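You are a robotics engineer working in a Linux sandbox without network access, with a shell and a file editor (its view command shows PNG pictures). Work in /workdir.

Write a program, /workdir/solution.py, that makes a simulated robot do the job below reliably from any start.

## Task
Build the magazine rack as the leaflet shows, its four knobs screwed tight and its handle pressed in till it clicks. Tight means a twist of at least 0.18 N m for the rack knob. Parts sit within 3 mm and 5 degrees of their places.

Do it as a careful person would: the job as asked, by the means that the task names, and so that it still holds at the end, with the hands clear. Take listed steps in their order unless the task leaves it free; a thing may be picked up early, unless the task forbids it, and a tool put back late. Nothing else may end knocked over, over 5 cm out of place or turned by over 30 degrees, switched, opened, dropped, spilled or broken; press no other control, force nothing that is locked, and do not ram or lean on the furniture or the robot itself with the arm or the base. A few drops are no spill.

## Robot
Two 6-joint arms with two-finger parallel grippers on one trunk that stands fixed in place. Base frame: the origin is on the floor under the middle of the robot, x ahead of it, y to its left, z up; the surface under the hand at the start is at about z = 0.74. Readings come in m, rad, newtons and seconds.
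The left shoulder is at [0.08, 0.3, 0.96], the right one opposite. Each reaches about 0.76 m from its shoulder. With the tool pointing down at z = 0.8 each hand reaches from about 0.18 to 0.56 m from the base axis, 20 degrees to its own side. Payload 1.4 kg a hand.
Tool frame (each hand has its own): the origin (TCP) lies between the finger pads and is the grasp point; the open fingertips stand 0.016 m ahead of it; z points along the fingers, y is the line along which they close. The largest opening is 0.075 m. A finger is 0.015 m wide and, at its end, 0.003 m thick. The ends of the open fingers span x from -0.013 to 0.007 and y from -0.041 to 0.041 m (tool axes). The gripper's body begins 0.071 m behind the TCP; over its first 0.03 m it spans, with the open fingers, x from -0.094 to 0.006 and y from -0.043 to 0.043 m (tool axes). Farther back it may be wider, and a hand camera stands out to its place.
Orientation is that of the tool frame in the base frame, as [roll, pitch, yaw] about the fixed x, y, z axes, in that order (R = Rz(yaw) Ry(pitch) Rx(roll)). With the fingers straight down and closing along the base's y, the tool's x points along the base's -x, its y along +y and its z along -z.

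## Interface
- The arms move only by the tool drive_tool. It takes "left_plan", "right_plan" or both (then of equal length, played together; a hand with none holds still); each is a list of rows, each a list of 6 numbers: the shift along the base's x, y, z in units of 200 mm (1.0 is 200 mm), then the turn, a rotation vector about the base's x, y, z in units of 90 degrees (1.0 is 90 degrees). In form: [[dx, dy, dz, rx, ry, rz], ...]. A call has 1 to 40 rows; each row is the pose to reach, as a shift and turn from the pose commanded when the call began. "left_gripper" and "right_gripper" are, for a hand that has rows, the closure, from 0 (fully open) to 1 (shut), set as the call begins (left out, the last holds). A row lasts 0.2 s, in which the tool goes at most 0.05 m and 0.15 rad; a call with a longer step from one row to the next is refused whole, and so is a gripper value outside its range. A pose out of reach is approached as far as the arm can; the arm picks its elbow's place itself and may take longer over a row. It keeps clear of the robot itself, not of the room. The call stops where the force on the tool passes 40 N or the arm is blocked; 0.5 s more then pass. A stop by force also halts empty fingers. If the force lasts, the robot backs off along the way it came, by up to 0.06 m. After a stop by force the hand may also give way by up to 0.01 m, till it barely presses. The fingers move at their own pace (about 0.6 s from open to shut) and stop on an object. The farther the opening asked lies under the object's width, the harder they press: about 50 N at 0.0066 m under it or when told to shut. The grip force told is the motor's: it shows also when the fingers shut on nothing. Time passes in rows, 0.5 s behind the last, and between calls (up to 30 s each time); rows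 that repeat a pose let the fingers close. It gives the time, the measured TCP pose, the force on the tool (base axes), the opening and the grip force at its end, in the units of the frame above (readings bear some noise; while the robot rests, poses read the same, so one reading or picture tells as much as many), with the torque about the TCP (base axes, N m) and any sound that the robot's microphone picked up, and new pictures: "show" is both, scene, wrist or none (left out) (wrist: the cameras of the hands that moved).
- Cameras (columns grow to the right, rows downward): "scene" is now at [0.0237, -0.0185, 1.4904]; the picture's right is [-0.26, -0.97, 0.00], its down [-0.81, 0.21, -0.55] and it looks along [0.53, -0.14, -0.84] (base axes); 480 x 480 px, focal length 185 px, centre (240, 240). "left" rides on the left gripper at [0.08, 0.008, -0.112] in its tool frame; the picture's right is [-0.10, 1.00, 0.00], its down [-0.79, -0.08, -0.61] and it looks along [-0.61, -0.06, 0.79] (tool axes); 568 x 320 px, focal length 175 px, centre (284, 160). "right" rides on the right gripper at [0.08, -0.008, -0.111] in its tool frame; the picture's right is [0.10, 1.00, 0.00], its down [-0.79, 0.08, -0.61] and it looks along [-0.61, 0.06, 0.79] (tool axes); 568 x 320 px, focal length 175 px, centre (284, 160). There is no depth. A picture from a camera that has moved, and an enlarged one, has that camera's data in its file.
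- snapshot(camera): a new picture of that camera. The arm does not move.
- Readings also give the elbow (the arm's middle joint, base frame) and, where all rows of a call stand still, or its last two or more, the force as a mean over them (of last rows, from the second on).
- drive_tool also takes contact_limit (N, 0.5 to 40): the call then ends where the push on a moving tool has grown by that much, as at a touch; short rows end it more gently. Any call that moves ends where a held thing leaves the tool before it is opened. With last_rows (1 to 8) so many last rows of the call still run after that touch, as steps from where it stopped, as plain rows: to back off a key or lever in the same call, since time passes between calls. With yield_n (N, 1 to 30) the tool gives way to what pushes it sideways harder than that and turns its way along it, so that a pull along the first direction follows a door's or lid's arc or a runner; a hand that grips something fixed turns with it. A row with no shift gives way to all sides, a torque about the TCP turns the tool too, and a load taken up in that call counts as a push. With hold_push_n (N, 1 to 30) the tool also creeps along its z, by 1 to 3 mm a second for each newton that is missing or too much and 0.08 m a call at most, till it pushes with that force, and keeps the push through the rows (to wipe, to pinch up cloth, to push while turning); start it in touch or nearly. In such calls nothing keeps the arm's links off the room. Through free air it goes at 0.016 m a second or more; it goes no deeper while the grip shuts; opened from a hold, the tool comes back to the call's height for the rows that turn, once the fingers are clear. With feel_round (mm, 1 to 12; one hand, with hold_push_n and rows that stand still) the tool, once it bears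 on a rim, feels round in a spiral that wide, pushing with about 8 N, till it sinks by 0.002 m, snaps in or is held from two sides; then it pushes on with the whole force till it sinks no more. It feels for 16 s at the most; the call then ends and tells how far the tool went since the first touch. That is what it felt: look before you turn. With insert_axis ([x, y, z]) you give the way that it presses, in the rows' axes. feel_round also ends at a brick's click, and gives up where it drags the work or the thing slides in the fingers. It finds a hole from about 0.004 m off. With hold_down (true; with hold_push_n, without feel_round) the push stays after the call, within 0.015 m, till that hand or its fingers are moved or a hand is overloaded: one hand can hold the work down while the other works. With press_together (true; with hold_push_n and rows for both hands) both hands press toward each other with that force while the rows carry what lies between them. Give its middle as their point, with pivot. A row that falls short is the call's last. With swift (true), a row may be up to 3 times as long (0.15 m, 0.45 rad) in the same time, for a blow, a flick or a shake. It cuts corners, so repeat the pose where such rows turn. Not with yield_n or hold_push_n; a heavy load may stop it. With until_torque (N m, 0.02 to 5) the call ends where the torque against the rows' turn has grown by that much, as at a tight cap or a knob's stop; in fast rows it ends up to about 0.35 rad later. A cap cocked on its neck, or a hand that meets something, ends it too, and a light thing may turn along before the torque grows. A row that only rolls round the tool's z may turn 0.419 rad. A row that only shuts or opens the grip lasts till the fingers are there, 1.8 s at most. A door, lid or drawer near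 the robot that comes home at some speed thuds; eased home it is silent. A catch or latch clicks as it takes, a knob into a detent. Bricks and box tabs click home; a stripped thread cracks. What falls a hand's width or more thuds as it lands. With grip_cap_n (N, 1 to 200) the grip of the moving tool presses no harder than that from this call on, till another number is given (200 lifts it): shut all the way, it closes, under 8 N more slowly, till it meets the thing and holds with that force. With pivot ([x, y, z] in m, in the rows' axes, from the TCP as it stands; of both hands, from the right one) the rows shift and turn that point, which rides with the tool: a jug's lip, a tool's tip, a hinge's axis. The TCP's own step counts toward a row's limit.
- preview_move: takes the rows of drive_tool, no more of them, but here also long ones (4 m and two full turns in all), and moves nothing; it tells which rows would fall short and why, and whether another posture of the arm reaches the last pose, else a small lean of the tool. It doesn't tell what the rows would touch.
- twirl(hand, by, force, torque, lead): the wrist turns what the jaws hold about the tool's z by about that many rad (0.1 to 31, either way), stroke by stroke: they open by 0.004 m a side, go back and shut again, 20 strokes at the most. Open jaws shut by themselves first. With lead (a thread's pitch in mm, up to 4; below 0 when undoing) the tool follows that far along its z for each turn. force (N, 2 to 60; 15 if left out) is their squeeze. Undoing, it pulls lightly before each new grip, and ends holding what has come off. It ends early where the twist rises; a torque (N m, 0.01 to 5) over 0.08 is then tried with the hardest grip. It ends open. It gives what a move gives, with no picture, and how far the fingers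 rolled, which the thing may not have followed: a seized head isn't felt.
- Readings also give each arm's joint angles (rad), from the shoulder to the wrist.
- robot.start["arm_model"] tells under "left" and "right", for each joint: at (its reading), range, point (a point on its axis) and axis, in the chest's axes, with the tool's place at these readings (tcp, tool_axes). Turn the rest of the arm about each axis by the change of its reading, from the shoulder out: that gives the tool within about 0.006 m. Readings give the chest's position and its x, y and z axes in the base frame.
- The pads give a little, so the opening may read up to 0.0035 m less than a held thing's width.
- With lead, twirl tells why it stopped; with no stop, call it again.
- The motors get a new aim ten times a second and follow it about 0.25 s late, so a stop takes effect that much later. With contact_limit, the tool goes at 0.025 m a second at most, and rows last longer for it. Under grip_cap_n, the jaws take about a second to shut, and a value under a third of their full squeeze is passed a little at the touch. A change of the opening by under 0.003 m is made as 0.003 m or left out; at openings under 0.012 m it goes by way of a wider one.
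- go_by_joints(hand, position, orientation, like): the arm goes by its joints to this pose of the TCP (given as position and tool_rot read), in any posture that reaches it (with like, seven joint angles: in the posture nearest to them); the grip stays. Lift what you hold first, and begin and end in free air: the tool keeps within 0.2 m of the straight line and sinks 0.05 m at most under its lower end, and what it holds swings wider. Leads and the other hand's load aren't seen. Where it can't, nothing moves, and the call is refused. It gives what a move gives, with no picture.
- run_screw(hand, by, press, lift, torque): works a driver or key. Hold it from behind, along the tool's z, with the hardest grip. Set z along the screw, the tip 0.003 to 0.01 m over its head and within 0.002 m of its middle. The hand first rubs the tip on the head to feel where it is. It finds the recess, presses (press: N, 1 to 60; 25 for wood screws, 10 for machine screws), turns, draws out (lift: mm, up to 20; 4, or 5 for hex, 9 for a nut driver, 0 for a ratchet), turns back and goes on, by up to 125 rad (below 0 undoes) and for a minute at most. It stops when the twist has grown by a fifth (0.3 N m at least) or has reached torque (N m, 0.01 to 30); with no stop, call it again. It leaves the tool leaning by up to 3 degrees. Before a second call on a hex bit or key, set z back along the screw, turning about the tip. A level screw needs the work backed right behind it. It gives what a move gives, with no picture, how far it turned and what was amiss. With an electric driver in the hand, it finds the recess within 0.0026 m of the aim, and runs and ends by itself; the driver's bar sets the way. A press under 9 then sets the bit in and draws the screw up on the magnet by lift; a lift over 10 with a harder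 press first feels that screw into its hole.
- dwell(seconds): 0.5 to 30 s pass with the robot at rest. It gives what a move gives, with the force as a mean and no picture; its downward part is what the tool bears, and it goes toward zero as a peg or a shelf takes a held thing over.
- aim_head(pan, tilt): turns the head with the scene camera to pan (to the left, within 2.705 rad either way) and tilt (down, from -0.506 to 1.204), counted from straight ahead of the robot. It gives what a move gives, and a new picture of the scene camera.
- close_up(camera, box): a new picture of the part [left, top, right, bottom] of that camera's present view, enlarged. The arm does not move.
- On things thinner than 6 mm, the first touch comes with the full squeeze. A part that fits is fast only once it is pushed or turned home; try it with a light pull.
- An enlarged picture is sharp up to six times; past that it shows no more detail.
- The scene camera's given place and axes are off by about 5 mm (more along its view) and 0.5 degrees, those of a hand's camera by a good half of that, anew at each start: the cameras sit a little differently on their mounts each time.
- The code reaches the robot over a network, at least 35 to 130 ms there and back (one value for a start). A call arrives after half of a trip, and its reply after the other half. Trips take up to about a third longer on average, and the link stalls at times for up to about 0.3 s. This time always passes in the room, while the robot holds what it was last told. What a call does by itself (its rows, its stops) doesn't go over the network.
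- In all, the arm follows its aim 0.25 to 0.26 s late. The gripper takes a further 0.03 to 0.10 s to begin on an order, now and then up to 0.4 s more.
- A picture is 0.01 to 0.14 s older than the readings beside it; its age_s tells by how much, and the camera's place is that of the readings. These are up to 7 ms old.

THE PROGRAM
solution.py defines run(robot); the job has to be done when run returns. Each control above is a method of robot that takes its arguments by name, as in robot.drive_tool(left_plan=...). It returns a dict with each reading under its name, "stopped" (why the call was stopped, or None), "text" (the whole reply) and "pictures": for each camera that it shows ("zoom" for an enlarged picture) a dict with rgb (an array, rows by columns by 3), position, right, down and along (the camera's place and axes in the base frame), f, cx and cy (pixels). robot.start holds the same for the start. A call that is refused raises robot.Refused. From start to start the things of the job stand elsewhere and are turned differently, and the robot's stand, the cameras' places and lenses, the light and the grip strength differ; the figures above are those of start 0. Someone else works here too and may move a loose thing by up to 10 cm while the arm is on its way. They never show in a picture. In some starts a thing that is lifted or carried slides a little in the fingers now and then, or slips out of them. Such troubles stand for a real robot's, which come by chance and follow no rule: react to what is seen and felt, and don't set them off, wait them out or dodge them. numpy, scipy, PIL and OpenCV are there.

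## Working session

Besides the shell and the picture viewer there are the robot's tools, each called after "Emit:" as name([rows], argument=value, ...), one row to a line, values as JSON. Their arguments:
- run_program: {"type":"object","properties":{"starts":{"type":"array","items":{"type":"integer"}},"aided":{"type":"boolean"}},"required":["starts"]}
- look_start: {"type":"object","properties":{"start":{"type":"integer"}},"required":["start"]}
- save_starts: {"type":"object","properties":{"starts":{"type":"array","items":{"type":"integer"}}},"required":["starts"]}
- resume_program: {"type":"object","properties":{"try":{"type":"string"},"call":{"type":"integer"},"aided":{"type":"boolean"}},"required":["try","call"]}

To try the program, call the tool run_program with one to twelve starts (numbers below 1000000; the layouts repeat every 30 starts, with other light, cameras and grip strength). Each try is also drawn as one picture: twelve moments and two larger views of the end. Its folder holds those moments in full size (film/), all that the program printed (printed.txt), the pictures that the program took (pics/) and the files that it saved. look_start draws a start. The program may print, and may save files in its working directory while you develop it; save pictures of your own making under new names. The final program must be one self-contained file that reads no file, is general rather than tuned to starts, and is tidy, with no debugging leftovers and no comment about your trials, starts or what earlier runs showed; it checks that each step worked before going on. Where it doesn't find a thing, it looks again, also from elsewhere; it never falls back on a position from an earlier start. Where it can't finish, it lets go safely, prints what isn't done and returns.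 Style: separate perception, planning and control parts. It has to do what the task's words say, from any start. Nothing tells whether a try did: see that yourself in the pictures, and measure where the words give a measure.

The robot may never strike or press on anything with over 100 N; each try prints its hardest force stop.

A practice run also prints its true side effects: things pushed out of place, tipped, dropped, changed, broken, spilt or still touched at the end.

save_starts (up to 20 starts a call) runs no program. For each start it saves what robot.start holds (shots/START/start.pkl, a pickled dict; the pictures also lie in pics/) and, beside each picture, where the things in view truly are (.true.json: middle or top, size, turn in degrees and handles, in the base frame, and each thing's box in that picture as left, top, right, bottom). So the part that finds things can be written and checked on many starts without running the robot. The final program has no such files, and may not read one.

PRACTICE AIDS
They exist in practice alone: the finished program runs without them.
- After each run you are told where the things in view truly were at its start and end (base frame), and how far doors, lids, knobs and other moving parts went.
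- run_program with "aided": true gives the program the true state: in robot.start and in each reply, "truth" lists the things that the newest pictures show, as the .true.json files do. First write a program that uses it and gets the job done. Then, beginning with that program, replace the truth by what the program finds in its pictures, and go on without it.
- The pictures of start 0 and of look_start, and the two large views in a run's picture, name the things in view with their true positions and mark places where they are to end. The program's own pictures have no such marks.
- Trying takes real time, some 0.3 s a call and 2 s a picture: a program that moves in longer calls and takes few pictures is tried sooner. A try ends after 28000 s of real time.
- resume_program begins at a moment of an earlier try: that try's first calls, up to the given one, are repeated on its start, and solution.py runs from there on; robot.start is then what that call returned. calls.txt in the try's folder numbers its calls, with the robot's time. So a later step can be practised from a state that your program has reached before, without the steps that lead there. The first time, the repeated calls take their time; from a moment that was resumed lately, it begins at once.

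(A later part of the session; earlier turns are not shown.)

```bash
cd /workdir && cat src/p3_map.py
```

```text
def footprint(pose, size, margin=0.0):
    return apply(pose, np.array([(1, 1, 0), (-1, 1, 0), (-1, -1, 0), (1, -1, 0)]) * (np.array(size) / 2 + margin))


class TopView:
    """Scene pictures laid out on a level plane, each cell marked by its colour."""

    CELL = 2 * MM
    CORNER = np.array([0.16, -0.84])
    CELLS = (480, 840)

    def __init__(self, views, height):
        self.eye, self.z = views[0].camera.place, TABLE_Z + height
        self.places = self.CORNER + np.stack(np.meshgrid(*map(np.arange, self.CELLS), indexing="ij"), -1) * self.CELL
        points = np.dstack([self.places, np.full(self.CELLS, self.z)])
        features, inset = np.tile(COLOURS[UNKNOWN], (*self.CELLS, 1)), np.zeros(self.CELLS)
        for view in views:
            pixels = view.project(points)[0]
            inside = np.minimum(pixels, view.size - 1 - pixels).min(-1)
            better = inside > inset
            features[better], inset[better] = view.features(pick(view.rgb, pixels))[better], inside[better]
        red, blue, bright = (features / COLOUR_SCALE).transpose(2, 0, 1)
        self.green = (abs(red) < 0.08) & (abs(blue) < 0.11)
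        self.brass = (blue < -0.27) & (red > 0.1)
        self.wood = (red > 0.22) & (red - blue > 0.17) & ~self.brass
        self.blue = (red < 0.105) & (blue - red > 0.1)
        self.white = (red > 0.08) & (abs(red - blue + 0.02) < 0.1) & (bright > -0.1)

    def blobs(self, mask, thinnest):
        """The places of each connected patch, largest first."""
        disc = cv2.getStructuringElement(cv2.MORPH_ELLIPSE, (int(thinnest / self.CELL) | 1,) * 2)
        count, numbers = cv2.connectedComponents(cv2.morphologyEx(mask.astype(np.uint8), cv2.MORPH_OPEN, disc))
        return sorted((self.places[numbers == k] for k in range(1, count)), key=len, reverse=True)

    def hidden_by(self, corner_sets, margin=0.0):
        """The cells that lie behind convex sets of points, as seen from the camera."""
        mask = np.zeros(self.CELLS, np.uint8)
        for corners in corner_sets:
            rays = corners - self.eye
            flat = self.eye[:2] + rays[:, :2] * (self.z - self.eye[2]) / np.minimum(rays[:, 2:], -0.05)
            cells = ((flat - self.CORNER) / self.CELL).round().astype(np.int32)
            cv2.fillConvexPoly(mask, cv2.convexHull(np.ascontiguousarray(cells[:, ::-1])), 1)
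        return cv2.dilate(mask, np.ones((2 * int(margin / self.CELL) + 1,) * 2)) > 0

    def explained_by(self, bodies, margin=3 * MM):
        return self.hidden_by([apply(b.pose, solid.corners) for b in bodies for solid in b.shape.solids], margin)

    def rectangles(self, mask, size, count):
        """The poses at which a rectangle covers most of the mask, best first."""
        half = int(np.hypot(*size[:2]) / 2 / self.CELL) + 8
        x, y = np.mgrid[-half:half + 1, -half:half + 1] * self.CELL
        best, yaws = np.zeros(self.CELLS, np.float32), np.zeros(self.CELLS)
        for yaw in np.arange(-90, 90, 2 if size[0] > size[1] else 180) * DEG:
            beyond = np.maximum(abs(x * np.cos(yaw) + y * np.sin(yaw)) - size[0] / 2,
                                abs(y * np.cos(yaw) - x * np.sin(yaw)) - size[1] / 2) - 2 * MM
            kernel = np.where(beyond < 0, 1.0, -0.4 * (beyond < 8 * MM)) / (beyond < 0).sum()
            score = cv2.filter2D(mask.astype(np.float32), -1, kernel.astype(np.float32), borderType=cv2.BORDER_CONSTANT)
            yaws[score > best] = yaw
            best = np.maximum(best, score)
        poses = []
        while len(poses) < count and best.max() > 0.12:
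            cell = np.unravel_index(best.argmax(), self.CELLS)
            poses.append(on_table(*self.places[cell], yaws[cell]))
            best[self.hidden_by([footprint(poses[-1], size, 8 * MM) + UP * (self.z - TABLE_Z)])] = 0
        return poses


def find_table(top):
    """The pose and shape of the green table top, or None."""
    patches = [blob for blob in top.blobs(top.green, 14 * MM) if len(blob) > 500]
    if not patches:
        return None
    (x, y), (length, width), angle = cv2.minAreaRect((np.vstack(patches) / MM).astype(np.float32))
    size = (length * MM, width * MM, 0.0)
    cloth = block((-size[0] / 2, -size[1] / 2, -MM), (size[0] / 2, size[1] / 2, 0), GREEN)
    return on_table(x * MM, y * MM, angle * DEG), Shape([cloth], size=size)


def find_leaflet(top, table):
    """The pose and shape of the leaflet, a card that leans back from the middle of its foot, or None."""
    patches = top.blobs(top.white & top.hidden_by([footprint(table.pose, table.shape.size, -0.02)]), 6 * MM)
    patches = [patch for patch in patches if len(patch) > 1500 and patch[:, 0].mean() > table.place[0]]
    if not patches:
        return None
    paper = patches[0]

    def in_frame(yaw):
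        return paper @ turn(z=yaw)[:2, :2]

    yaw = min(np.arange(-30, 30) * DEG, key=lambda a: np.ptp(np.percentile(in_frame(a)[:, 0], (0.2, 8))))
    flat = in_frame(yaw)
    foot = flat[flat[:, 0] < np.percentile(flat[:, 0], 0.2) + 0.03]
    half, back, height = np.ptp(foot[:, 1]) / 2, 0.135, 0.265
    corners = [(x + t, y, z) for x, z in ((0, 0), (back, height)) for y in (-half, half) for t in (0, 3 * MM)]
    beads = [beads_along((0.012, y, 0), (back + 0.012, y, height), 0.015)[::2] for y in np.linspace(-half, half, 20)]
    pose = turn(z=yaw) @ shift(foot[:, 0].min(), foot[:, 1].min() + half, TABLE_Z)
    return pose, Shape([Solid(corners, UNKNOWN)], beads)


class Calibration:
    """Kalman filter for how far a tool truly lies from its reading.

    The state has the joints' zero errors, a shift of the whole arm, a shift and a turn
    of the tool, and the joints' play, which is forgotten as they move.
    """

    LASTING = np.r_[np.array([1.0, 1.0, 1.0, 1.5, 1.5, 2.0]) * DEG, [8 * MM] * 3, [4 * MM] * 3, [1.5 * DEG] * 3]
    PLAY = np.array([0.25, 0.25, 0.25, 0.5, 0.5, 0.5]) * DEG
    MEMORY = 0.5

    def __init__(self, kinematics):
        self.kinematics = kinematics
        self.state = np.zeros(21)
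        self.covariance = np.diag(np.r_[self.LASTING, self.PLAY] ** 2)
        self.joints = None

    def _model(self, pose):
        jacobian = self.kinematics.jacobian(self.kinematics.joints(pose))
        return np.hstack([jacobian, np.vstack([pose[:3, :3].T, np.zeros((3, 3))]), np.eye(6), jacobian])

    def true_pose(self, reading):
        return reading @ from_twist(self._model(reading) @ self.state)

    def reading_for(self, pose):
        reading = pose
        for _ in range(2):
            reading = pose @ inverse(from_twist(self._model(reading) @ self.state))
        return reading

    def spread(self, reading):
        """The doubt about the tool's pose, grown by the way it has come since the last look."""
        joints = self.kinematics.joints(reading)
        way = np.inf if self.joints is None else norm(joints - self.joints) + 0.1
        kept = np.r_[np.ones(15), np.full(6, np.exp(-way / self.MEMORY))]
        self.joints = joints
        self.state = self.state * kept
        self.covariance = self.covariance * np.outer(kept, kept) + np.diag(np.r_[np.zeros(15), self.PLAY ** 2] * (1 - kept ** 2))
        model = self._model(reading)
        return np.linalg.cholesky(model @ self.covariance @ model.T + 1e-10 * np.eye(6))

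    def learn(self, reading, twist, covariance):
        """Takes over a fit that started from the present estimate and its spread."""
        model = self._model(reading)
        before = model @ self.covariance @ model.T + 1e-10 * np.eye(6)
        gain = self.covariance @ model.T @ np.linalg.inv(before)
        self.state = self.state + gain @ twist
        self.covariance = self.covariance - gain @ (before - covariance) @ gain.T


class Eyes:
    """Takes the pictures and keeps the world up to date with them."""

    HEAD_TILT = 1.05
    MAX_ZOOM = 6
    GOOD_SHARE = 0.55

    def __init__(self, robot, world):
        self.robot, self.world = robot, world
        self.scene = Body("scene")
        self.frames = {}
        self.mounts = {}
        self.calibrations = {side: Calibration(hand.kinematics) for side, hand in world.hands.items()}

    def open(self, readings):
        """Turns the head to the table and notes each camera's whole view and place."""
        picture = self.robot.aim_head(pan=0.0, tilt=self.HEAD_TILT)["pictures"]["scene"]
        self.scene.local = camera_pose(picture)
        self.frames["scene"] = View(picture, self.scene)
        for side, hand in self.world.hands.items():
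            picture = self.robot.start["pictures"][side]
            hand.camera.local = self.mounts[side] = inverse(readings[side]) @ camera_pose(picture)
            self.frames[side] = View(picture, hand.camera)

    def _picture(self, camera, points):
        """A picture of one camera, enlarged as far as it still shows the points."""
        frame = self.frames[camera.name]
        if points is not None:
            pixels = frame.project(points)[0].clip(0, frame.size)
            share = max((np.ptp(pixels, axis=0) / frame.size).max() + 0.03, 1 / self.MAX_ZOOM)
            if share < 0.9:
                size = np.ceil(frame.size * share)
                corner = np.clip((pixels.min(0) + pixels.max(0) - size) / 2, 0, frame.size - size).round()
                box = [int(v) for v in (*corner, *(corner + size))]
                return self.robot.close_up(camera=camera.name, box=box)["pictures"]["zoom"]
        return self.robot.snapshot(camera=camera.name)["pictures"][camera.name]

    def view(self, camera, points=None):
        return View(self._picture(camera, points), camera)

    def extent(self, body):
        return np.vstack([apply(b.pose, solid.corners) for b in self.world.things(body) for solid in b.shape.solids])

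    def fit(self, views, freedoms, bodies=None):
        return Fit(views, bodies or self.world.things(), self.world.scenery(), freedoms)

    # ---- The whole table

    def survey(self):
        """Checks that each loose thing is where it was, and seeks those that are not."""
        world = self.world
        views = [self.view(self.scene, footprint(on_table(0.55, y), (0.7, 0.66, 0))) for y in (0.32, -0.36)]
        if not world.known(world.table):
            self._find_furniture(TopView(views, 0))
        loose = [body for body in world.things() if body.parent is None]
        if loose:
            fit = self.fit(views, {body: sliding(body, 1.5 * MM, 0.5 * DEG) for body in loose})
            fit.undo()
            for body in loose:
                found, expected = fit.counts(world.things(body))
                if found < self.GOOD_SHARE * expected and not self.locate(body, 6 * MM, 3 * DEG):
                    world.missing.append(body)
        top = TopView(views, 0.012) if world.missing else None
        for body in [body for body in world.kit if body in world.missing]:
            self._seek(body, top)

    def _find_furniture(self, top):
        for body, find in ((self.world.table, find_table), (self.world.leaflet, lambda t: find_leaflet(t, self.world.table))):
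            found = find(top)
            if found is None:
                break
            body.local, body.shape = found
            if body in self.world.missing:
                self.world.missing.remove(body)
        if not self.world.known(self.world.table):
            raise Trouble("the table is not to be seen")

    def _seek(self, body, top):
        world = self.world
        colour = {TRAY: top.blue, STAND: top.blue, KNOB: top.brass}.get(body.shape, top.wood)
        others = world.things() + [world.leaflet] * world.known(world.leaflet)
        mask = colour & top.hidden_by([footprint(world.table.pose, world.table.shape.size, -4 * MM)])
        for pose in top.rectangles(mask & ~top.explained_by(others), body.shape.size, 3):
            body.put(pose)
            world.missing.remove(body)
            if self.locate(body, 6 * MM, 2.5 * DEG):
                return
            world.missing.append(body)

    def locate(self, body, shifts=2 * MM, turns=1 * DEG):
        """Places one loose thing exactly, in an enlarged scene picture; tells whether it is there."""
        fit = self.fit([self.view(self.scene, self.extent(body))], {body: sliding(body, shifts, turns)},
                       self.world.things(body))
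        if fit.share() < 0.45:
            fit.undo()
        return fit.share() >= 0.45

    def level_scene_camera(self):
        """Corrects the scene camera's height and lean by the things that stand on the table."""
        world = self.world
        loose = [body for body in world.things() if body.parent is None]
        groups = ([world.base], [world.tray], [world.stand], world.rails, world.knobs)
        views = [self.view(self.scene, np.vstack([self.extent(b) for b in group if b in loose]))
                 for group in groups if set(group) & set(loose)]
        leaning = carried_over(freedom((0, 0, 8 * MM), (0.6 * DEG, 0.6 * DEG, 0)), shift(*-world.base.place) @ self.scene.pose)
        self.fit(views, {self.scene: leaning, **{body: sliding(body, 3 * MM, 1 * DEG) for body in loose}})

    # ---- The hands

    def measure_mount(self, hand):
        """Finds where a hand's camera sits from the look of its own open fingers."""
        tips = apply(hand.tool.pose, [(x, y, z) for x, z in ((0.01, 0.03), (-0.02, -0.03)) for y in (-0.06, 0.06)])
        fit = Fit([self.view(hand.camera, tips)], hand.fingers, hand.bodies(), {hand.camera: freedom(3 * MM, 0.3 * DEG)})
        if fit.share() < self.GOOD_SHARE:
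            fit.undo()
        return fit.share() >= self.GOOD_SHARE

    def look(self, hand, freedoms=None, scene=(), detail=None):
        """Finds a hand's true pose in its camera's picture, along with other free frames.

        Each set of points in scene adds an enlarged scene picture, detail one of the hand's camera.
        """
        calibration = self.calibrations[hand.side]
        views = [self.view(self.scene, points) for points in scene]
        if detail is not None:
            views.append(self.view(hand.camera, detail))
        picture = self._picture(hand.camera, None)
        views.append(View(picture, hand.camera))
        reading = camera_pose(picture) @ inverse(self.mounts[hand.side])
        spread = calibration.spread(reading)
        hand.set(calibration.true_pose(reading), hand.opening)
        fit = self.fit(views, {hand.tool: spread, **(freedoms or {})})
        standing = [body for body in self.world.things() if not body.rides_on(hand.tool)]
        if fit.share(standing, views[-1]) < 0.4:
            fit.undo()
            raise Trouble(f"the {hand.side} hand's camera does not show what it should")
        calibration.learn(reading, *fit.result(hand.tool))
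        return fit

    def watch(self, hand, body):
        """Finds the hand's pose beside a part that it is about to take."""
        root = body.root
        fit = self.look(hand, {root: sliding(root, 1 * MM, 0.5 * DEG * (root.shape is not KNOB))}, [self.extent(root)])
        if fit.share([body]) < 0.4:
            raise Trouble(f"the {body.name} is no longer where it was")
```

```bash
cd /workdir && cat src/p4_plan.py
```

```text
# =============================================================================
# PLANNING
# =============================================================================

JOINT_MARGIN = 0.09
FINGER_SOLIDS = finger_shape(1).solids
FINGER_CORNERS = np.vstack([solid.corners for solid in FINGER_SOLIDS])
HAND_CORNERS = np.array([corner for low, high in HAND_BLOCKS for corner in itertools.product(*zip(low, high))])


def box_distance(points, low, high):
    beyond = np.maximum(low - points, points - high)
    return norm(np.maximum(beyond, 0)) + np.minimum(beyond.max(-1), 0)


def gap_between(beads, others):
    low, high = beads[:, :3].min(0), beads[:, :3].max(0)
    others = others[box_distance(others[:, :3], low, high) < 0.1]
    return (cdist(beads[:, :3], others[:, :3]) - beads[:, 3:] - others[:, 3]).min(initial=0.05)


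def hand_gap(pose, opening, beads):
    """The least distance from a hand to the beads, up to 0.05 m."""
    local = apply(inverse(pose), beads[:, :3])
    near = box_distance(local, np.array([-0.1, -0.065, -0.2]), np.array([0.11, 0.065, 0.02])) < 0.05 + beads[:, 3]
    local, radii = local[near], beads[near, 3]
    gaps = box_distance(local[:, None], HAND_BLOCKS[:, 0], HAND_BLOCKS[:, 1]).min(1)
    folded = np.c_[local[:, 0], abs(local[:, 1]) - opening / 2, local[:, 2], np.ones(len(local))]
    for solid in FINGER_SOLIDS:
        gaps = np.minimum(gaps, (folded @ solid.planes.T).max(1))
    return (gaps - radii).min(initial=0.05)


def arm_gap(hand, pose, opening, beads, load=None):
    """The least distance from an arm, its hand and its load (beads in the tool frame) to the beads."""
    _, fore, link, _ = hand.kinematics.links(hand.kinematics.joints(pose))
    limbs = np.vstack([apply(fore, np.outer(np.linspace(0, Kinematics.FORE, 9), UP)),
                       apply(link, [(x, 0, z) for x in (0, -0.05) for z in (0.035, Kinematics.LINK)])])
    gap = min(hand_gap(pose, opening, beads), gap_between(np.c_[limbs, np.full(len(limbs), 0.04)], beads),
              apply(pose, HAND_CORNERS)[:, 2].min() - TABLE_Z)
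    if load is not None:
        gap = min(gap, gap_between(np.c_[apply(pose, load[:, :3]), load[:, 3]], beads))
    return gap


def line(start, end, pitch=0.015):
    """Poses along the straight way from one pose to another, without the first."""
    twist = difference(start, end)
    count = int(max(norm(twist[:3]), 0.2 * norm(twist[3:])) / pitch) + 1
    return [displaced(start, twist * (k + 1) / count) for k in range(count)]


def raised(pose, height):
    return shift(z=height) @ pose


def in_reach(hand, *poses):
    return all(hand.margin(pose) > JOINT_MARGIN for pose in poses)


def leaned_into_reach(hand, pose):
    """The pose, leaning away from the shoulder no more than is needed to reach it, or None."""
    heading = hand.kinematics.heading_to(pose[:3, 3])
    for lean in np.arange(0, 66, 5) * DEG:
        leaning = displaced(pose, np.r_[0, 0, 0, lean * np.sin(heading), -lean * np.cos(heading), 0])
        if in_reach(hand, leaning):
            return leaning
    return None


def above(hand, pose, height):
    """A pose to come down from, or to rise to."""
    over = leaned_into_reach(hand, raised(pose, height))
    return raised(pose, height) if over is None else over


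def plan_route(hand, goal, beads, opening):
    """Poses that lead a hand and its load to the goal, round or over the beads."""
    kinematics, start = hand.kinematics, hand.tool.pose
    load = None if hand.load is None else hand.load.beads(hand.load.local)
    ends = np.array([kinematics.joints(start), kinematics.joints(goal)])
    lows = np.vstack([(0, 0, FINGERTIP)] + ([] if load is None else [load[:, :3]]))

    def gap(pose):
        return min(arm_gap(hand, pose, opening, beads, load), apply(pose, lows)[:, 2].min() - TABLE_Z)

    stops = []
    for end in (start, goal):
        inward = unit((kinematics.foot - end[:3, 3]) * (1, 1, 0))
        stops += [shift(*(inward * back + UP * up)) @ end for back in (0, 0.06, 0.14)
                  for up in (0, 0.03, 0.07, 0.12, 0.17, 0.23, 0.3) if back + up > 0 and end[2, 3] + up < 1.22]
    stops = [leaned_into_reach(hand, stop) for stop in stops]
    nodes = np.vstack([ends] + [kinematics.joints(stop) for stop in stops if stop is not None and gap(stop) > 0])
    weights = np.array([0.45, 0.45, 0.35, 0.25, 0.2, 0.15])
    end_gaps, end_places = np.array([gap(start), gap(goal)]), np.array([start[:3, 3], goal[:3, 3]])

    def leg(a, b):
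        count = int(norm((nodes[b] - nodes[a]) * weights) / 0.015) + 1
        return [kinematics.links(joints)[3] for joints in np.linspace(nodes[a], nodes[b], count + 1)[1:]]

    def toll(poses):
        """The price of passing close to things; near the ends the hand may be as close as it is there."""
        total = 0.0
        for pose in poses:
            away = norm((end_places - pose[:3, 3]) * (1, 1, 0.2))
            room = gap(pose)
            if room < min(10 * MM, (end_gaps - 3 * MM + 0.1 * away).min()):
                return np.inf
            total += 2 * max(0.03 - room, 0)
        return total

    costs = cdist(nodes * weights, nodes * weights) + 0.02
    checked = np.zeros(costs.shape, bool)
    while True:
        distances, before = dijkstra(costs, indices=0, return_predecessors=True)
        if np.isinf(distances[1]):
            raise Trouble(f"the {hand.side} hand has no clear way")
        chain = [1]
        while chain[0] != 0:
            chain.insert(0, before[chain[0]])
        pairs = list(zip(chain, chain[1:]))
        if all(checked[pair] for pair in pairs):
            return [pose for pair in pairs for pose in leg(*pair)][:-1] + [goal]
        for a, b in pairs:
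            if not checked[a, b]:
                costs[a, b] = costs[b, a] = costs[a, b] + toll(leg(a, b))
                checked[a, b] = checked[b, a] = True


def rest_pose(hand):
    """Drawn back and turned aside, out of the scene camera's view of the table."""
    heading = np.sign(hand.kinematics.foot[1]) * 55 * DEG
    return tool_pose(hand.kinematics.foot + (0.25 * np.cos(heading), 0.25 * np.sin(heading), 0.08), heading, 20 * DEG)


def merit(hand, pose, opening, beads, rise):
    """How good a pose is to come down to from some height: minus infinity if it is out of reach or blocked."""
    margin = min(hand.margin(pose), hand.margin(raised(pose, rise)))
    if margin < JOINT_MARGIN:
        return -np.inf
    gap = min(arm_gap(hand, raised(pose, height), opening, beads) for height in (0, rise / 2, rise))
    if gap < 3 * MM:
        return -np.inf
    joints = hand.kinematics.joints(pose)
    return min(gap, 18 * MM) / (6 * MM) + min(margin, 0.22) / 0.1 - 0.3 * abs(joints[5]) - 0.3 * abs(joints[4])


def best_heading(hand, place, tilt, opening, beads, rise, spans=range(-90, 91, 15)):
    """The merit and the tool pose for an upright round thing, which may be held from any side."""
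    ahead = hand.kinematics.heading_to(place)
    poses = [tool_pose(place, ahead + span * DEG, tilt) for span in spans]
    return max(((merit(hand, pose, opening, beads, rise), pose) for pose in poses), key=lambda option: option[0])


def best_of(options, complaint):
    """The rest of the option whose first item, its merit, is greatest."""
    options = [option for option in options if option[0] > -np.inf]
    if not options:
        raise Trouble(complaint)
    return max(options, key=lambda option: option[0])[1:]


# ---- The base

def base_gap(world, pose, beads):
    """The room round the base at a pose, on the table and beside the beads."""
    half = np.array(BASE_SIZE[:2]) / 2
    beside = (box_distance(apply(inverse(pose), beads[:, :3])[:, :2], -half, half) - beads[:, 3]).min()
    top = np.array(world.table.shape.size[:2]) / 2
    corners = apply(inverse(world.table.pose), footprint(pose, BASE_SIZE))[:, :2]
    return min(beside, 4 * (4 * MM - box_distance(corners, -top, top).max()))


def plan_base_way(world):
    """Poses that slide the base to where both hands can work over it from straight above."""
    beads = world.obstacles(but=world.things(world.base) + world.knobs)
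    beads = beads[beads[:, 2] < TABLE_Z + 0.05]
    places = [(x, y, yaw * DEG) for x in np.arange(0.33, 0.5, 0.006) for y in np.arange(-0.12, 0.121, 0.008)
              for yaw in range(78, 103, 4)]

    def cost(x, y, yaw):
        gap = base_gap(world, on_table(x, y, yaw), beads)
        return (((x - 0.33) / 0.05) ** 2 + (y / 0.05) ** 2 + ((yaw - np.pi / 2) / (8 * DEG)) ** 2
                + (max(0.035 - gap, 0) / 0.012) ** 2 + 1000 * max(0.01 - gap, 0))

    goal = np.array(min(places, key=lambda place: cost(*place)))
    start = np.r_[world.base.place[:2], yaw_of(world.base.pose)]
    goal[2] = start[2] + wrap(goal[2] - start[2], np.pi)

    def way(via):
        stops = [on_table(*place) for place in (start, via, goal)]
        return line(stops[0], stops[1], 0.012) + line(stops[1], stops[2], 0.012)

    def way_cost(poses):
        return 0.1 * len(poses) + sum((max(0.02 - base_gap(world, pose, beads), 0) / 0.01) ** 2 for pose in poses)

    vias = [(x, (start[1] + goal[1]) / 2 + aside, yaw) for x in np.linspace(start[0], goal[0], 5)
            for aside in np.arange(-0.06, 0.061, 0.015) for yaw in np.linspace(start[2], goal[2], 5)]
    return min(map(way, vias), key=way_cost)


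POST_GRIP_HEIGHT, POST_OPENING, POST_RISE = 0.118, 0.040, 0.07


def plan_drag(world, way):
    """A grip for each hand on a post, one at either end of the base, and how many poses of the way they can go."""
    base, ranges = world.base, {}
    beads = world.obstacles(but=world.things(base))
    for (side, hand), post in itertools.product(world.hands.items(), POSTS):
        place = apply(base.pose, (*post, POST_GRIP_HEIGHT))
        others = np.vstack([b.beads() for b in world.things(base)])
        others = np.vstack([beads, others[norm(others[:, :2] - place[:2]) > 0.012]])
        options = [(0, -np.inf, None)]
        for tilt, span in itertools.product(range(15, 60, 10), range(-75, 76, 15)):
            pose = tool_pose(place, hand.kinematics.heading_to(place) + span * DEG, tilt * DEG)
            worth = merit(hand, pose, POST_OPENING, others, 0.02)
            if worth > -np.inf:
                grip = inverse(base.pose) @ pose
                poses = [step @ grip for step in way]
                count = len(list(itertools.takewhile(
                    lambda p: in_reach(hand, p) and hand_gap(p, POST_OPENING, beads) > 8 * MM, poses)))
                options.append((count, worth - tilt / 40, grip))
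        ranges[side, post] = options
    plans = []
    for left, right in itertools.product(POSTS, POSTS):
        count = min(max(option[0] for option in ranges[key]) for key in (("left", left), ("right", right)))
        apart = apply(base.pose, (*left, 0)) - apply(base.pose, (*right, 0))
        ends_apart = apply(way[-1], (*left, 0)) - apply(way[-1], (*right, 0))
        if left[0] != right[0] and count and apart[1] > -0.03 and ends_apart[1] > 0:
            best = {side: max((o for o in ranges[side, post] if o[0] >= count), key=lambda o: o[1])
                    for side, post in (("left", left), ("right", right))}
            plans.append((10 * count + sum(o[1] for o in best.values()), {world.hands[s]: o[2] for s, o in best.items()}, count))
    return best_of(plans, "the posts of the base are out of reach")


# ---- The knobs

KNOB_GRIP_HEIGHT, KNOB_OPENING, KNOB_RISE = 0.020, 0.042, 0.05


def knob_grip(hand, foot, tilt, beads, spans=range(-90, 91, 15)):
    """The merit and the tool pose for a knob that stands at foot."""
    height = KNOB_GRIP_HEIGHT - 0.006 * np.sin(tilt) ** 2
    worth, pose = best_heading(hand, np.add(foot, UP * height), tilt, KNOB_OPENING, beads, KNOB_RISE, spans)
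    return worth, pose @ shift(x=0.008 * np.sin(tilt))


def finished_rack_beads(pose):
    rails = [Body("rail", RAIL, pose @ shift(0, y, POST_TOP)).beads() for y in (-ROW_Y, ROW_Y)]
    knobs = [Body("knob", KNOB, pose @ shift(x, y, POST_TOP + RAIL_SIZE[2])).beads() for x, y in POSTS]
    return np.vstack([Body("base", BASE, pose).beads()] + rails + knobs)


def distance_from_way(places, way):
    half = np.array(BASE_SIZE[:2]) / 2
    return np.min([box_distance(apply(inverse(pose), places)[..., :2], -half, half) for pose in way], 0)


def knobs_in_the_way(world, way):
    """The knobs that the base would push, or that no hand could take from above once the rack stands."""
    def stays(knob):
        beads = np.vstack([world.obstacles(but=[knob, world.base] + world.spindles + world.rails),
                           finished_rack_beads(way[-1])])
        return (distance_from_way(knob.place, way) > min(0.026, distance_from_way(knob.place, [world.base.pose]) - MM)
                and any(knob_grip(hand, knob.place, 0, beads)[0] > 1.5 for hand in world.hands.values()))

    return [knob for knob in world.knobs if world.known(knob) and knob.parent is None and not stays(knob)]


def plan_knob_move(world, knob, way):
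    """The hand, and its poses to take a knob and to set it down at a free spot beside the base's way."""
    now = world.obstacles(but=[knob])
    later = np.vstack([world.obstacles(but=[knob, world.base] + world.spindles + world.rails),
                       finished_rack_beads(way[-1])])
    spots = np.array([(x, y, TABLE_Z) for x in np.arange(0.25, 0.6, 0.015) for y in np.arange(-0.6, 0.6, 0.015)])
    top, low = np.array(world.table.shape.size[:2]) / 2, now[now[:, 2] < TABLE_Z + 0.05]
    room = np.min([(cdist(spots[:, :2], low[:, :2]) - low[:, 3]).min(1), distance_from_way(spots, way),
                   -box_distance(apply(inverse(world.table.pose), spots)[:, :2], -top, top)], 0)
    options = []
    for hand in world.hands.values():
        foot = hand.kinematics.foot
        crowd = sum(other.place[1] * foot[1] > 0 for other in world.knobs
                    if other is not knob and distance_from_way(other.place, way) > 0.026)
        appeal = 60 * np.minimum(room, 0.055) - norm(spots - knob.place) - 2 * abs(norm((spots - foot)[:, :2]) - 0.33)
        appeal[room < 0.032] = -np.inf
        for tilt in np.array([0, 12, 25, 35, 42]) * DEG:
            worth, take = knob_grip(hand, knob.place, tilt, now)
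            if worth == -np.inf:
                continue
            for k in np.argsort(-appeal)[:24:2]:
                worth_there, leave = knob_grip(hand, spots[k], tilt, now, range(-90, 91, 30))
                worth_later = knob_grip(hand, spots[k], 0, later, range(-90, 91, 30))[0]
                total = min(worth, worth_there, worth_later) + appeal[k] - 2 * tilt - 2.0 * (crowd >= 2)
                options.append((total, hand, take, leave))
            if worth > 3.5 and any(option[0] > -np.inf and option[1] is hand for option in options):
                break
    return best_of(options, "a knob cannot be moved out of the way")


# ---- The spindles

SPINDLE_GRIP_HEIGHT, SPINDLE_OPENING = 0.112, 0.028
SPINDLE_FLOOR = 0.008


def plan_spindle(world, hand, seat):
    """The spindle that is best to take, and the tool poses to take it and to seat it."""
    place = apply(world.base.pose, (*seat, SPINDLE_FLOOR + SPINDLE_GRIP_HEIGHT))
    waiting = [s for s in world.spindles if s.parent is world.tray and world.known(s)]
    waiting.sort(key=lambda spindle: norm(spindle.place - world.base.place))
    beads, options = world.obstacles(hand), []
    for tilt in np.arange(10, 41, 5) * DEG:
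        worth_there, leave = best_heading(hand, place, tilt, SPINDLE_OPENING, beads, 0.05, range(-45, 46, 15))
        for rank, spindle in enumerate(waiting[:3] if worth_there > -np.inf else []):
            worth, take = best_heading(hand, apply(spindle.pose, UP * SPINDLE_GRIP_HEIGHT), tilt, SPINDLE_OPENING,
                                       world.obstacles(hand, [spindle]), 0.06, range(-45, 46, 15))
            options.append((worth + worth_there - 4 * tilt - 0.5 * rank, spindle, take, leave))
    return best_of(options, "no spindle can be brought to its hole")


# ---- The rails and the handle

def plan_crosswise(world, hand, body, seat, height, opening, rise):
    """Tool poses to take a long part across its middle and to hold it at its seat, either way round."""
    beads, options = world.obstacles(hand, [body]), []
    for tilt, near, far in itertools.product(np.arange(0, 56, 5) * DEG, (0, np.pi), (0, np.pi)):
        grip = tool_pose(UP * height, near, tilt)
        take, leave = body.pose @ grip, seat @ turn(z=far) @ grip
        if in_reach(hand, take, leave):
            worth = merit(hand, take, opening, beads, rise) + merit(hand, leave, opening, beads, rise)
            options.append((worth - 3 * tilt, take, seat @ turn(z=far)))
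    return best_of(options, f"the {body.name} cannot be brought to its place")
```

```bash
cd /workdir && cat src/p5_control.py src/p6_job.py && cat devwrap.py build.py && cat exp/m5.py
```

```text
# =============================================================================
# CONTROL
# =============================================================================

FAST, SLOW, CREEP = 0.036, 0.012, 0.004  # metres a row


def span(twists):
    """The length of a move, a turn counting as the way of a point 0.28 m from its axis."""
    return np.maximum(norm(twists[..., :3]), 0.28 * norm(twists[..., 3:]))


class Arms:
    """Sends true tool poses to the motors and keeps the hands' models at their readings."""

    ROW_UNITS = np.r_[[0.2] * 3, [np.pi / 2] * 3]
    MAX_ROWS = 40

    def __init__(self, robot, world, calibrations):
        self.robot, self.world, self.calibrations = robot, world, calibrations
        self.reply = None
        self.aims = {}
        self.note(robot.start)

    def note(self, reply):
        """Takes over the readings of a reply; an aim that a hand is far from no longer holds."""
        self.reply = reply
        for side, hand in self.world.hands.items():
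            reading = self.reading(hand)
            hand.set(self.calibrations[side].true_pose(reading), reply[side + "_width"])
            hand.misreading = inverse(hand.tool.pose) @ reading
            if hand not in self.aims or span(difference(self.aims[hand], reading)) > 6 * MM:
                self.aims[hand] = reading
        return reply

    def reading(self, hand):
        pose = shift(*self.reply[hand.side + "_position"])
        pose[:3, :3] = Rotation.from_euler("xyz", self.reply[hand.side + "_tool_rot"]).as_matrix()
        return pose

    def force(self, hand):
        return np.array(self.reply[hand.side + "_wrist_force"])

    def play(self, twists, openings=None, **options):
        """One call of the motors, with a list of twists for each hand; tells why it stopped early, if it did."""
        for hand, rows in twists.items():
            options[hand.side + "_plan"] = (np.array(rows) / self.ROW_UNITS).tolist()
        for hand, opening in (openings or {}).items():
            options[hand.side + "_gripper"] = float(np.clip(1 - opening / MAX_OPENING, 0, 1))
        try:
            self.reply = self.robot.drive_tool(**options)
        except self.robot.Refused as refusal:
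            raise Trouble(f"a move was refused: {refusal}") from refusal
        for hand, rows in twists.items():
            aim = displaced(self.aims[hand], rows[-1])
            trust = 1.0 if self.reply["stopped"] or "hold_push_n" in options else 0.3
            self.aims[hand] = displaced(aim, trust * difference(aim, self.reading(hand)))
        return self.note(self.reply)["stopped"]

    def drive(self, paths, pace, rests=0, openings=None, **options):
        """Moves hands together through lists of poses of equal length; tells why it stopped early, if it did."""
        tracks = {hand: [self.aims[hand]] + [self.calibrations[hand.side].reading_for(pose) for pose in poses]
                  for hand, poses in paths.items()}
        legs = {hand: np.array([difference(a, b) for a, b in zip(track, track[1:])]) for hand, track in tracks.items()}
        lengths = np.max([span(leg) for leg in legs.values()], 0)
        marks = np.r_[0, np.cumsum(lengths + 1e-9)]
        ticks = np.interp(np.linspace(0, marks[-1], int(marks[-1] / pace) + 2), marks, np.arange(len(marks)))
        ticks = np.r_[ticks, [ticks[-1]] * rests] * (1 - 1e-9)
        rows = {hand: [displaced(tracks[hand][int(t)], legs[hand][int(t)] * (t % 1)) for t in ticks] for hand in paths}
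        for first in range(0, len(ticks) - 1, self.MAX_ROWS):
            stopped = self.play({hand: [difference(poses[first], pose) for pose in poses[first + 1:][:self.MAX_ROWS]]
                                 for hand, poses in rows.items()}, openings, **options)
            if stopped:
                return stopped
        return None

    def move(self, hand, *poses, pace=SLOW, rests=0, opening=None, **options):
        """A move that nothing should stop."""
        stopped = self.drive({hand: poses}, pace, rests, None if opening is None else {hand: opening}, **options)
        if stopped:
            raise Trouble(f"the {hand.side} hand was stopped: {stopped}")

    def travel(self, hand, goal, opening=None):
        """Goes to a pose by a way that is clear of all known things."""
        route = plan_route(hand, goal, self.world.obstacles(hand), hand.opening)
        self.move(hand, *route, pace=FAST, rests=2)
        if opening is not None:
            self.open(hand, opening)

    def settle(self, hand, goal, within=1 * MM, tries=2):
        """Repeats small moves till the tool is read to be at the goal."""
        for _ in range(tries):
            error = difference(hand.tool.pose, goal)
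            if max(norm(error[:3]), 0.1 * norm(error[3:])) < within:
                break
            self.move(hand, goal, rests=1)

    def feel(self, hand, goal, push):
        """Creeps toward a pose; tells whether something was met on the way."""
        return self.drive({hand: [goal]}, CREEP, contact_limit=push) is not None

    def open(self, hand, opening):
        if abs(hand.opening - opening) > 3 * MM:
            self.play({hand: np.zeros((1, 6))}, {hand: opening}, grip_cap_n=200)

    def shut(self, hand, force=200):
        self.play({hand: np.zeros((3, 6))}, {hand: 0.0}, grip_cap_n=force)


# =============================================================================
# JOB
# =============================================================================


class Builder:
    def __init__(self, robot):
        self.world = World({side: Hand(side, (0.06, y, 0.96)) for side, y in (("left", 0.3), ("right", -0.3))})
        self.left, self.right = self.hands = list(self.world.hands.values())
        self.eyes = Eyes(robot, self.world)
        self.arms = Arms(robot, self.world, self.eyes.calibrations)

    def wake(self):
        arms, left, right = self.arms, self.left, self.right
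        self.eyes.open({hand.side: arms.reading(hand) for hand in self.hands})
        arms.open(right, 0.03)
        paths = {right: [shift(0, 0.02, 0.04) @ right.tool.pose, shift(-0.02, 0.04, 0.09) @ right.tool.pose],
                 left: [raised(left.tool.pose, 0.04), shift(-0.02, 0, 0.09) @ left.tool.pose]}
        arms.drive(paths, SLOW)
        arms.drive({hand: [tool_pose(hand.kinematics.foot * (1, 0.9, 1) + (0.19, 0, 0.08), 0, 15 * DEG), rest_pose(hand)]
                    for hand in self.hands}, FAST)
        self.eyes.survey()
        self.eyes.level_scene_camera()

    def get_bearings(self):
        for hand in self.hands:
            foot = hand.kinematics.foot
            heading = hand.kinematics.heading_to(self.world.base.place)
            self.arms.travel(hand, tool_pose(foot + (0.29 * np.cos(heading), 0.29 * np.sin(heading), 0.05), heading, 10 * DEG), MAX_OPENING)
            self.eyes.measure_mount(hand)
            self.eyes.look(hand)
            self.arms.travel(hand, rest_pose(hand))

    def reach_round(self, hand, body, pose, opening, rise):
        """Brings the open fingers down round a part."""
        arms, grip = self.arms, inverse(body.pose) @ pose
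        arms.open(hand, opening)
        arms.travel(hand, above(hand, pose, rise))
        self.eyes.watch(hand, body)
        arms.settle(hand, above(hand, body.pose @ grip, rise), 2.5 * MM)
        arms.move(hand, raised(body.pose @ grip, 5 * MM), rests=1)
        self.eyes.watch(hand, body)
        arms.settle(hand, body.pose @ grip, 1.5 * MM)

    def take(self, hand, body, pose, opening, width, rise):
        self.reach_round(hand, body, pose, opening, rise)
        self.arms.shut(hand)
        if abs(hand.opening - width + 1.5 * MM) > 3.5 * MM:
            raise Trouble(f"the fingers missed the {body.name}")
        body.put(body.pose, hand.tool)
        hand.load = body
        self.arms.move(hand, raised(hand.tool.pose, rise))

    def move_knob(self, knob, way):
        hand, take, leave = plan_knob_move(self.world, knob, way)
        self.take(hand, knob, take, KNOB_OPENING, KNOB_SIZE[0], KNOB_RISE)
        self.arms.travel(hand, raised(leave, 0.02))
        self.eyes.look(hand, {knob: carried_over(freedom((3 * MM, MM, 3 * MM), (0, 3 * DEG, 0)), knob.local)}, [self.eyes.extent(knob)])
        self.arms.feel(hand, raised(hand.tool.pose, TABLE_Z - knob.place[2] - 6 * MM), 8)
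        knob.put(on_table(*knob.place[:2]))
        hand.load = None
        self.arms.open(hand, KNOB_OPENING)
        self.arms.move(hand, raised(hand.tool.pose, KNOB_RISE))
        self.eyes.watch(hand, knob)
        self.arms.travel(hand, rest_pose(hand))

    def bring_base(self):
        world, arms, eyes = self.world, self.arms, self.eyes
        way = plan_base_way(world)
        for knob in knobs_in_the_way(world, way):
            self.move_knob(knob, way)
        grips, count = plan_drag(world, way)
        for hand, grip in grips.items():
            self.reach_round(hand, world.base, world.base.pose @ grip, POST_OPENING, POST_RISE)
        for hand in grips:
            arms.shut(hand, 30)
        arms.drive({hand: [raised(pose, 0.004) @ grip for pose in [world.base.pose] + way[:count]] + [way[count - 1] @ grip]
                    for hand, grip in grips.items()}, SLOW, rests=1)
        world.base.put(way[count - 1])
        for hand in grips:
            arms.open(hand, POST_OPENING)
        arms.drive({hand: [raised(hand.tool.pose, POST_RISE)] for hand in grips}, SLOW)
        for hand in grips:
            arms.travel(hand, rest_pose(hand))
        eyes.survey()
        if yaw_of(world.base.pose) < 0:
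            world.base.put(world.base.pose @ turn(z=np.pi))

    def sight(self, hand, points, looseness=1.0):
        """Measures the held part and the base in the same pictures."""
        load, base = hand.load, self.world.base
        slip = carried_over(looseness * freedom((1.5 * MM, 0.7 * MM, 1.0 * MM), (0.7 * DEG, 2 * DEG, 0.7 * DEG)), load.local)
        return self.eyes.look(hand, {base: sliding(base, 0.7 * MM, 0.2 * DEG), load: slip}, [points], points)

    def lower_in(self, hand, seat, depth, marks, points):
        """Lines the held part up over its seat on the base and lowers it."""
        arms, base, load = self.arms, self.world.base, hand.load

        def holding(height):
            return raised(base.pose @ seat, height) @ inverse(load.local)

        def offsets():
            return apply(load.pose, marks) - apply(base.pose @ seat, marks)

        arms.travel(hand, holding(depth + 0.014))
        self.sight(hand, points)
        for attempt in range(5):
            for k in range(3):
                arms.move(hand, holding(depth + 4 * MM), rests=1)
                self.sight(hand, points)
                LOG('   offsets', (offsets() * 1000 - UP * depth * 1000).ravel()); CHECK(self, [load, base])
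                if norm(offsets()[:, :2]).max() < 2 * MM:
                    break
            arms.feel(hand, holding(-4 * MM), 9)
            LOG('   after', (offsets() * 1000).ravel())
            if offsets()[:, 2].max() < 4 * MM:
                return
            self.sight(hand, points)
            LOG('   seen', (offsets() * 1000).ravel()); CHECK(self, [load, base])
            if offsets()[:, 2].max() < depth - 5 * MM:
                arms.feel(hand, holding(-4 * MM), 15)
                LOG('   after', (offsets() * 1000).ravel())
                if offsets()[:, 2].max() < 4 * MM:
                    return
        raise Trouble("no")

    def let_go(self, hand, seat, opening, rise):
        load, base = hand.load, self.world.base
        load.put(base.pose @ seat, base)
        hand.load = None
        self.arms.open(hand, opening)
        self.arms.move(hand, raised(hand.tool.pose, rise))
        self.eyes.look(hand, {load: freedom((0.3 * MM, 0.3 * MM, 3 * MM), (DEG, DEG, 0))}, [self.eyes.extent(load)])
        CHECK(self, [load, base])

    def set_spindle(self, hole):
        world, hand, base = self.world, self.left, self.world.base
        spindle, take, leave = plan_spindle(world, hand, hole)
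        self.take(hand, spindle, take, SPINDLE_OPENING, SPINDLE_WIDTH, 0.05)
        seat = shift(*hole, SPINDLE_FLOOR) @ turn(z=yaw_of(inverse(base.pose) @ leave @ spindle.local))
        points = np.vstack([footprint(base.pose @ seat, (0.08, 0.08, 0)), apply(base.pose @ seat, UP * 0.14)])
        self.lower_in(hand, seat, BASE_SIZE[2] - SPINDLE_FLOOR, [(0, 0, 0)], points)
        self.let_go(hand, seat, SPINDLE_OPENING, 0.05)

    def set_rail(self, rail, y):
        world, hand, base = self.world, self.right, self.world.base
        take, seat = plan_crosswise(world, hand, rail, base.pose @ shift(0, y, POST_TOP), 0.019, 0.04, 0.05)
        seat = inverse(base.pose) @ seat
        self.take(hand, rail, take, 0.04, RAIL_SIZE[1], 0.05)
        points = np.vstack([footprint(base.pose @ seat, RAIL_SIZE) + UP * z for z in (-0.11, 0.06)])
        self.lower_in(hand, seat, STUD_TOP - POST_TOP, [(x, 0, 0) for x in (-POST_X, POST_X)], points)
        self.let_go(hand, seat, 0.04, 0.04)


def run(robot):
    builder = Builder(robot)


# ---------------- development wrapper ----------------
import pickle as _pickle, time as _time, traceback as _tb, os as _os
np.set_printoptions(suppress=True, precision=1, linewidth=200)
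_LOG = open('log.txt', 'w')
def LOG(*a): print(*a, file=_LOG, flush=True)
def TW(x): return np.r_[x[:3] * 1000, np.degrees(x[3:])].round(1)
_TIMES = {}
class _Proxy:
    def __init__(s, r, n=0): s.r, s.n, s.start, s.Refused, s.truth, s.clock = r, n, r.start, r.Refused, r.start.get('truth'), 0
    def __getattr__(s, name):
        def call(**k):
            s.n += 1; t0 = _time.time()
            try: rep = getattr(s.r, name)(**k)
            except s.Refused as e:
                LOG(f'#{s.n} {name} REFUSED {e}'); raise
            kind = name + str(k.get('camera', ''))[:5]; _TIMES.setdefault(kind, []).append(_time.time() - t0)
            if rep.get('truth'): s.truth = rep['truth']
            if 'left_position' in rep:
                s.clock = rep['clock']
                o = {a: (round(b, 2) if isinstance(b, float) else b) for a, b in k.items() if not a.endswith('_plan') and b != 200}
                t = f"#{s.n} {rep['clock']:.0f}s {name if name != 'drive_tool' else ''} {o if o else ''}"
                for h in ('left', 'right'):
                    if h + '_plan' in k or k.get('hand') == h:
                        if h + '_plan' in k: t += f" {h[0].upper()} {len(k[h + '_plan'])}r {TW(np.array(k[h + '_plan'][-1]) * Arms.ROW_UNITS)}"
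                        t += f" p{np.array(rep[h + '_position']) * 1000} F{np.array(rep[h + '_wrist_force'])} T{np.array(rep[h + '_wrist_torque']).tolist()} w{rep[h + '_width'] * 1000:.1f} g{rep[h + '_gripper_force']:.0f}"
                extra = [l for l in rep['text'].split('\n') if not l.startswith(('left_', 'right_', 'clock', 'chest', 'head pan', 'truth', 'stopped in row')) and 'joints allow' not in l]
                LOG(t, ('STOP ' + str(rep['stopped'])[11:(22 if 'as much as was asked' in rep['stopped'] else 300)]) if rep['stopped'] else '', '|'.join(extra)[:400])
            return rep
        return call
_Fit = Fit
_ROBOT = None
class Fit(_Fit):
    def __init__(s, *a, **k):
        t = _time.process_time(); super().__init__(*a, **k)
        ims = []
        for v in s.views:
            im = cv2.resize(v.rgb.clip(0, 255).astype(np.uint8), None, fx=1.5, fy=1.5, interpolation=cv2.INTER_CUBIC)
            for o in s.outlines:
                if o.view is v:
                    for p, m in zip(v.project(o.points())[0], o.matched):
                        cv2.circle(im, tuple(int(x) for x in (((p + .5) * 1.5 - .5) * 16).round()), 14, (0, 255, 255) if m else (255, 0, 0), -1, cv2.LINE_AA, 4)
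            ims.append(cv2.copyMakeBorder(im, 0, int(max(w.size[1] for w in s.views) * 1.5) - im.shape[0], 0, 0, cv2.BORDER_CONSTANT))
        _os.makedirs('fits', exist_ok=True); name = f'fits/{_ROBOT.n}'
        while _os.path.exists(name + '.jpg'): name += 'b'
        cv2.imwrite(name + '.jpg', np.hstack(ims)[..., ::-1])
        LOG(f'   {name} {_time.process_time() - t:.1f}s', [s.counts(None, v) for v in s.views],
            *[f'{f.name}{TW(s.result(f)[0])}{s.counts([b for b in s.bodies if b.rides_on(f)])}' for f in list(s.freedoms)[:4]])
def _names(): return {k: v for k, v in globals().items() if isinstance(v, (type, Shape)) and getattr(v, '__module__', __name__) == Shape.__module__}
def SAVE(b, tag):
    ids = {id(v): k for k, v in _names().items()}; ids[id(_ROBOT)] = '_ROBOT'
    class P(_pickle.Pickler):
        def persistent_id(s, o): return ids.get(id(o))
    with open(f'state_{_ROBOT.n}.pkl', 'wb') as f: P(f).dump(b)
    LOG(f'== checkpoint {tag} call {_ROBOT.n} t={_ROBOT.clock:.0f}')
def LOAD(path):
    class U(_pickle.Unpickler):
        def persistent_load(s, k): return globals()[k]
    return U(open(path, 'rb')).load()
_TRUE = {'base': ('magazine rack base', .083), 'spindle': ('spindle', .07), 'rail': ('rack rail', .01), 'knob': ('rack knob', .011), 'handle': ('rack handle', .1155)}
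def CHECK(b, bodies=None):
    for body in bodies or b.world.things():
        if body.name in _TRUE and _ROBOT.truth:
            n, z = _TRUE[body.name]; c = apply(body.pose, UP * z)
            T = [t for t in _ROBOT.truth if t['name'] == n]
            if T:
                t = min(T, key=lambda t: norm(c - t['centre']))
                LOG(f"   truth {body.name} at {np.array(t['centre']) * 1000} err {(c - t['centre']) * 1000} yaw {yaw_of(body.pose) / DEG:.1f}/{t['yaw']} tilt {lean_of(body.pose) / DEG:.1f}/{t.get('tilt')}")
def STEP(*names):
    for name in names:
        def wrapped(self, *a, _f=getattr(Builder, name), _n=name):
            LOG('>>', _n); r = _f(self, *a); SAVE(self, _n); return r
        setattr(Builder, name, wrapped)
_run = run
def run(robot):
    global _ROBOT
    _ROBOT = _Proxy(robot, int(RESUME.split('_')[-1][:-4]) if RESUME else 0)
    try: main(LOAD(RESUME) if RESUME else Builder(_ROBOT))
    except Exception: LOG(_tb.format_exc()); print(_tb.format_exc()[-200:])
    LOG('real time', {k: (len(v), round(sum(v))) for k, v in _TIMES.items()}, 'cpu', round(_time.process_time()), 'sim', _ROBOT.clock)
"""build.py            -> final solution.py
   build.py exp/x.py [state.pkl] -> development build with main(builder) from exp/x.py"""
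import glob, sys, os
s=''.join(open(f).read() for f in sorted(glob.glob('/workdir/src/p*.py')))
if len(sys.argv)>1:
    s+=open('/workdir/devwrap.py').read()+f"\nRESUME={os.path.abspath(sys.argv[2]) if len(sys.argv)>2 else None!r}\n"+open(sys.argv[1]).read()
compile(s,'solution.py','exec'); open('/workdir/solution.py','w').write(s)
def main(b):
    W,arms,h=b.world,b.arms,b.right; base=W.base
    for r in W.rails: r.local=shift(0,np.sign(r.local[1,3])*ROW_Y,POST_TOP)
    for s in W.spindles: s.local[2,3]=.008
    knob=min(W.knobs,key=lambda k:abs(k.place[1]+.46))
    b.take(h,knob,knob_grip(h,knob.place,0,W.obstacles(h,[knob]))[1],KNOB_OPENING,KNOB_SIZE[0],.05)
    seat=shift(-POST_X,ROW_Y,POST_TOP+.02); place=apply(base.pose@seat,UP*.02)
    leave=tool_pose(place,h.kinematics.heading_to(place)+40*DEG,0)
    seat=seat@turn(z=yaw_of(inverse(base.pose)@leave@knob.local))
    points=np.vstack([footprint(base.pose@seat,(.04,.04,0))+UP*z for z in (-.0,.05)])
    load=knob
    holding=lambda z,x=0: base.pose@shift(x,0,z)@seat@inverse(load.local)
    off=lambda: TW(difference(base.pose@seat,load.pose))
    arms.travel(h,holding(.02,.025)); b.eyes.look(h); LOG(off(),TW(to_twist(knob.local))); CHECK(b,[knob,base])
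    arms.feel(h,holding(-.007,.025),15); b.eyes.look(h); LOG('rail',off()); CHECK(b,[knob])
    knob.put(raised(knob.pose,TABLE_Z+.157-knob.place[2]),h.tool)
    arms.move(h,holding(.015,.025),holding(.014),rests=1)
    for k in range(4):
        b.eyes.look(h,{knob:freedom((2*MM,2*MM,0))},[points],points); LOG(off(),TW(to_twist(knob.local))); CHECK(b,[knob])
        arms.move(h,holding(.012),rests=1)
        arms.feel(h,holding(.002),15); b.eyes.look(h); LOG('touch',off()); CHECK(b,[knob])
        if off()[2]<7.5: break
        arms.move(h,holding(.015),rests=1)
    SAVE(b,'on stud')
    ahead=h.kinematics.heading_to(place); hi,lo=ahead+1.6,ahead-1.6
    LOG([round(h.margin(tool_pose(place,ahead+a,0)),2) for a in np.arange(-2,2.1,.25)])
    def at(a,z): return tool_pose(apply(base.pose@seat,UP*z),a,0)
    def sweep(poses,op,**k):
        cal=b.eyes.calibrations['right']; rows=[difference(arms.aims[h],cal.reading_for(p)) for p in poses]
        return arms.play({h:[rows[0]]+rows},{h:op},swift=True,**k)
    p=holding(.002); c=inverse(p)@base.pose@seat
    arms.drive({h:[p@c@turn(z=-a)@inverse(c) for a in np.linspace(0,1.6+40*DEG,16)[1:]]},FAST); b.eyes.look(h); LOG('turned',off()); CHECK(b,[knob,base])
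    knob.put(base.pose@shift(z=.0055)@seat,base); h.load=None
    arms.open(h,.04)
    for k in range(16):
        z=.022+(knob.local[2,3]-seat[2,3])
        sweep([at(a,z) for a in np.linspace(lo,hi-.1,10)],.038)
        b.eyes.look(h,{base:sliding(base,2*MM,.7*DEG),knob:freedom((0,0,MM))})
        LOG('   centre',TW(difference(at(hi-.1,z),h.tool.pose)),'knob z',off()[2],[(t['centre'],t['yaw']) for t in _ROBOT.truth if t['name']=='rack knob' and t['centre'][2]>.8 or 'base' in t['name']])
        if sweep([at(a,z) for a in np.linspace(hi-.1,lo,11)],0,grip_cap_n=12,until_torque=.2): break
    b.eyes.look(h,{base:sliding(base,2*MM,.7*DEG),knob:freedom((0,0,MM))})
    LOG('   end',off()[2],[t for t in _ROBOT.truth if t['name']=='rack knob' and t['centre'][2]>.8 or 'base' in t['name']])
    SAVE(b,'down')
```

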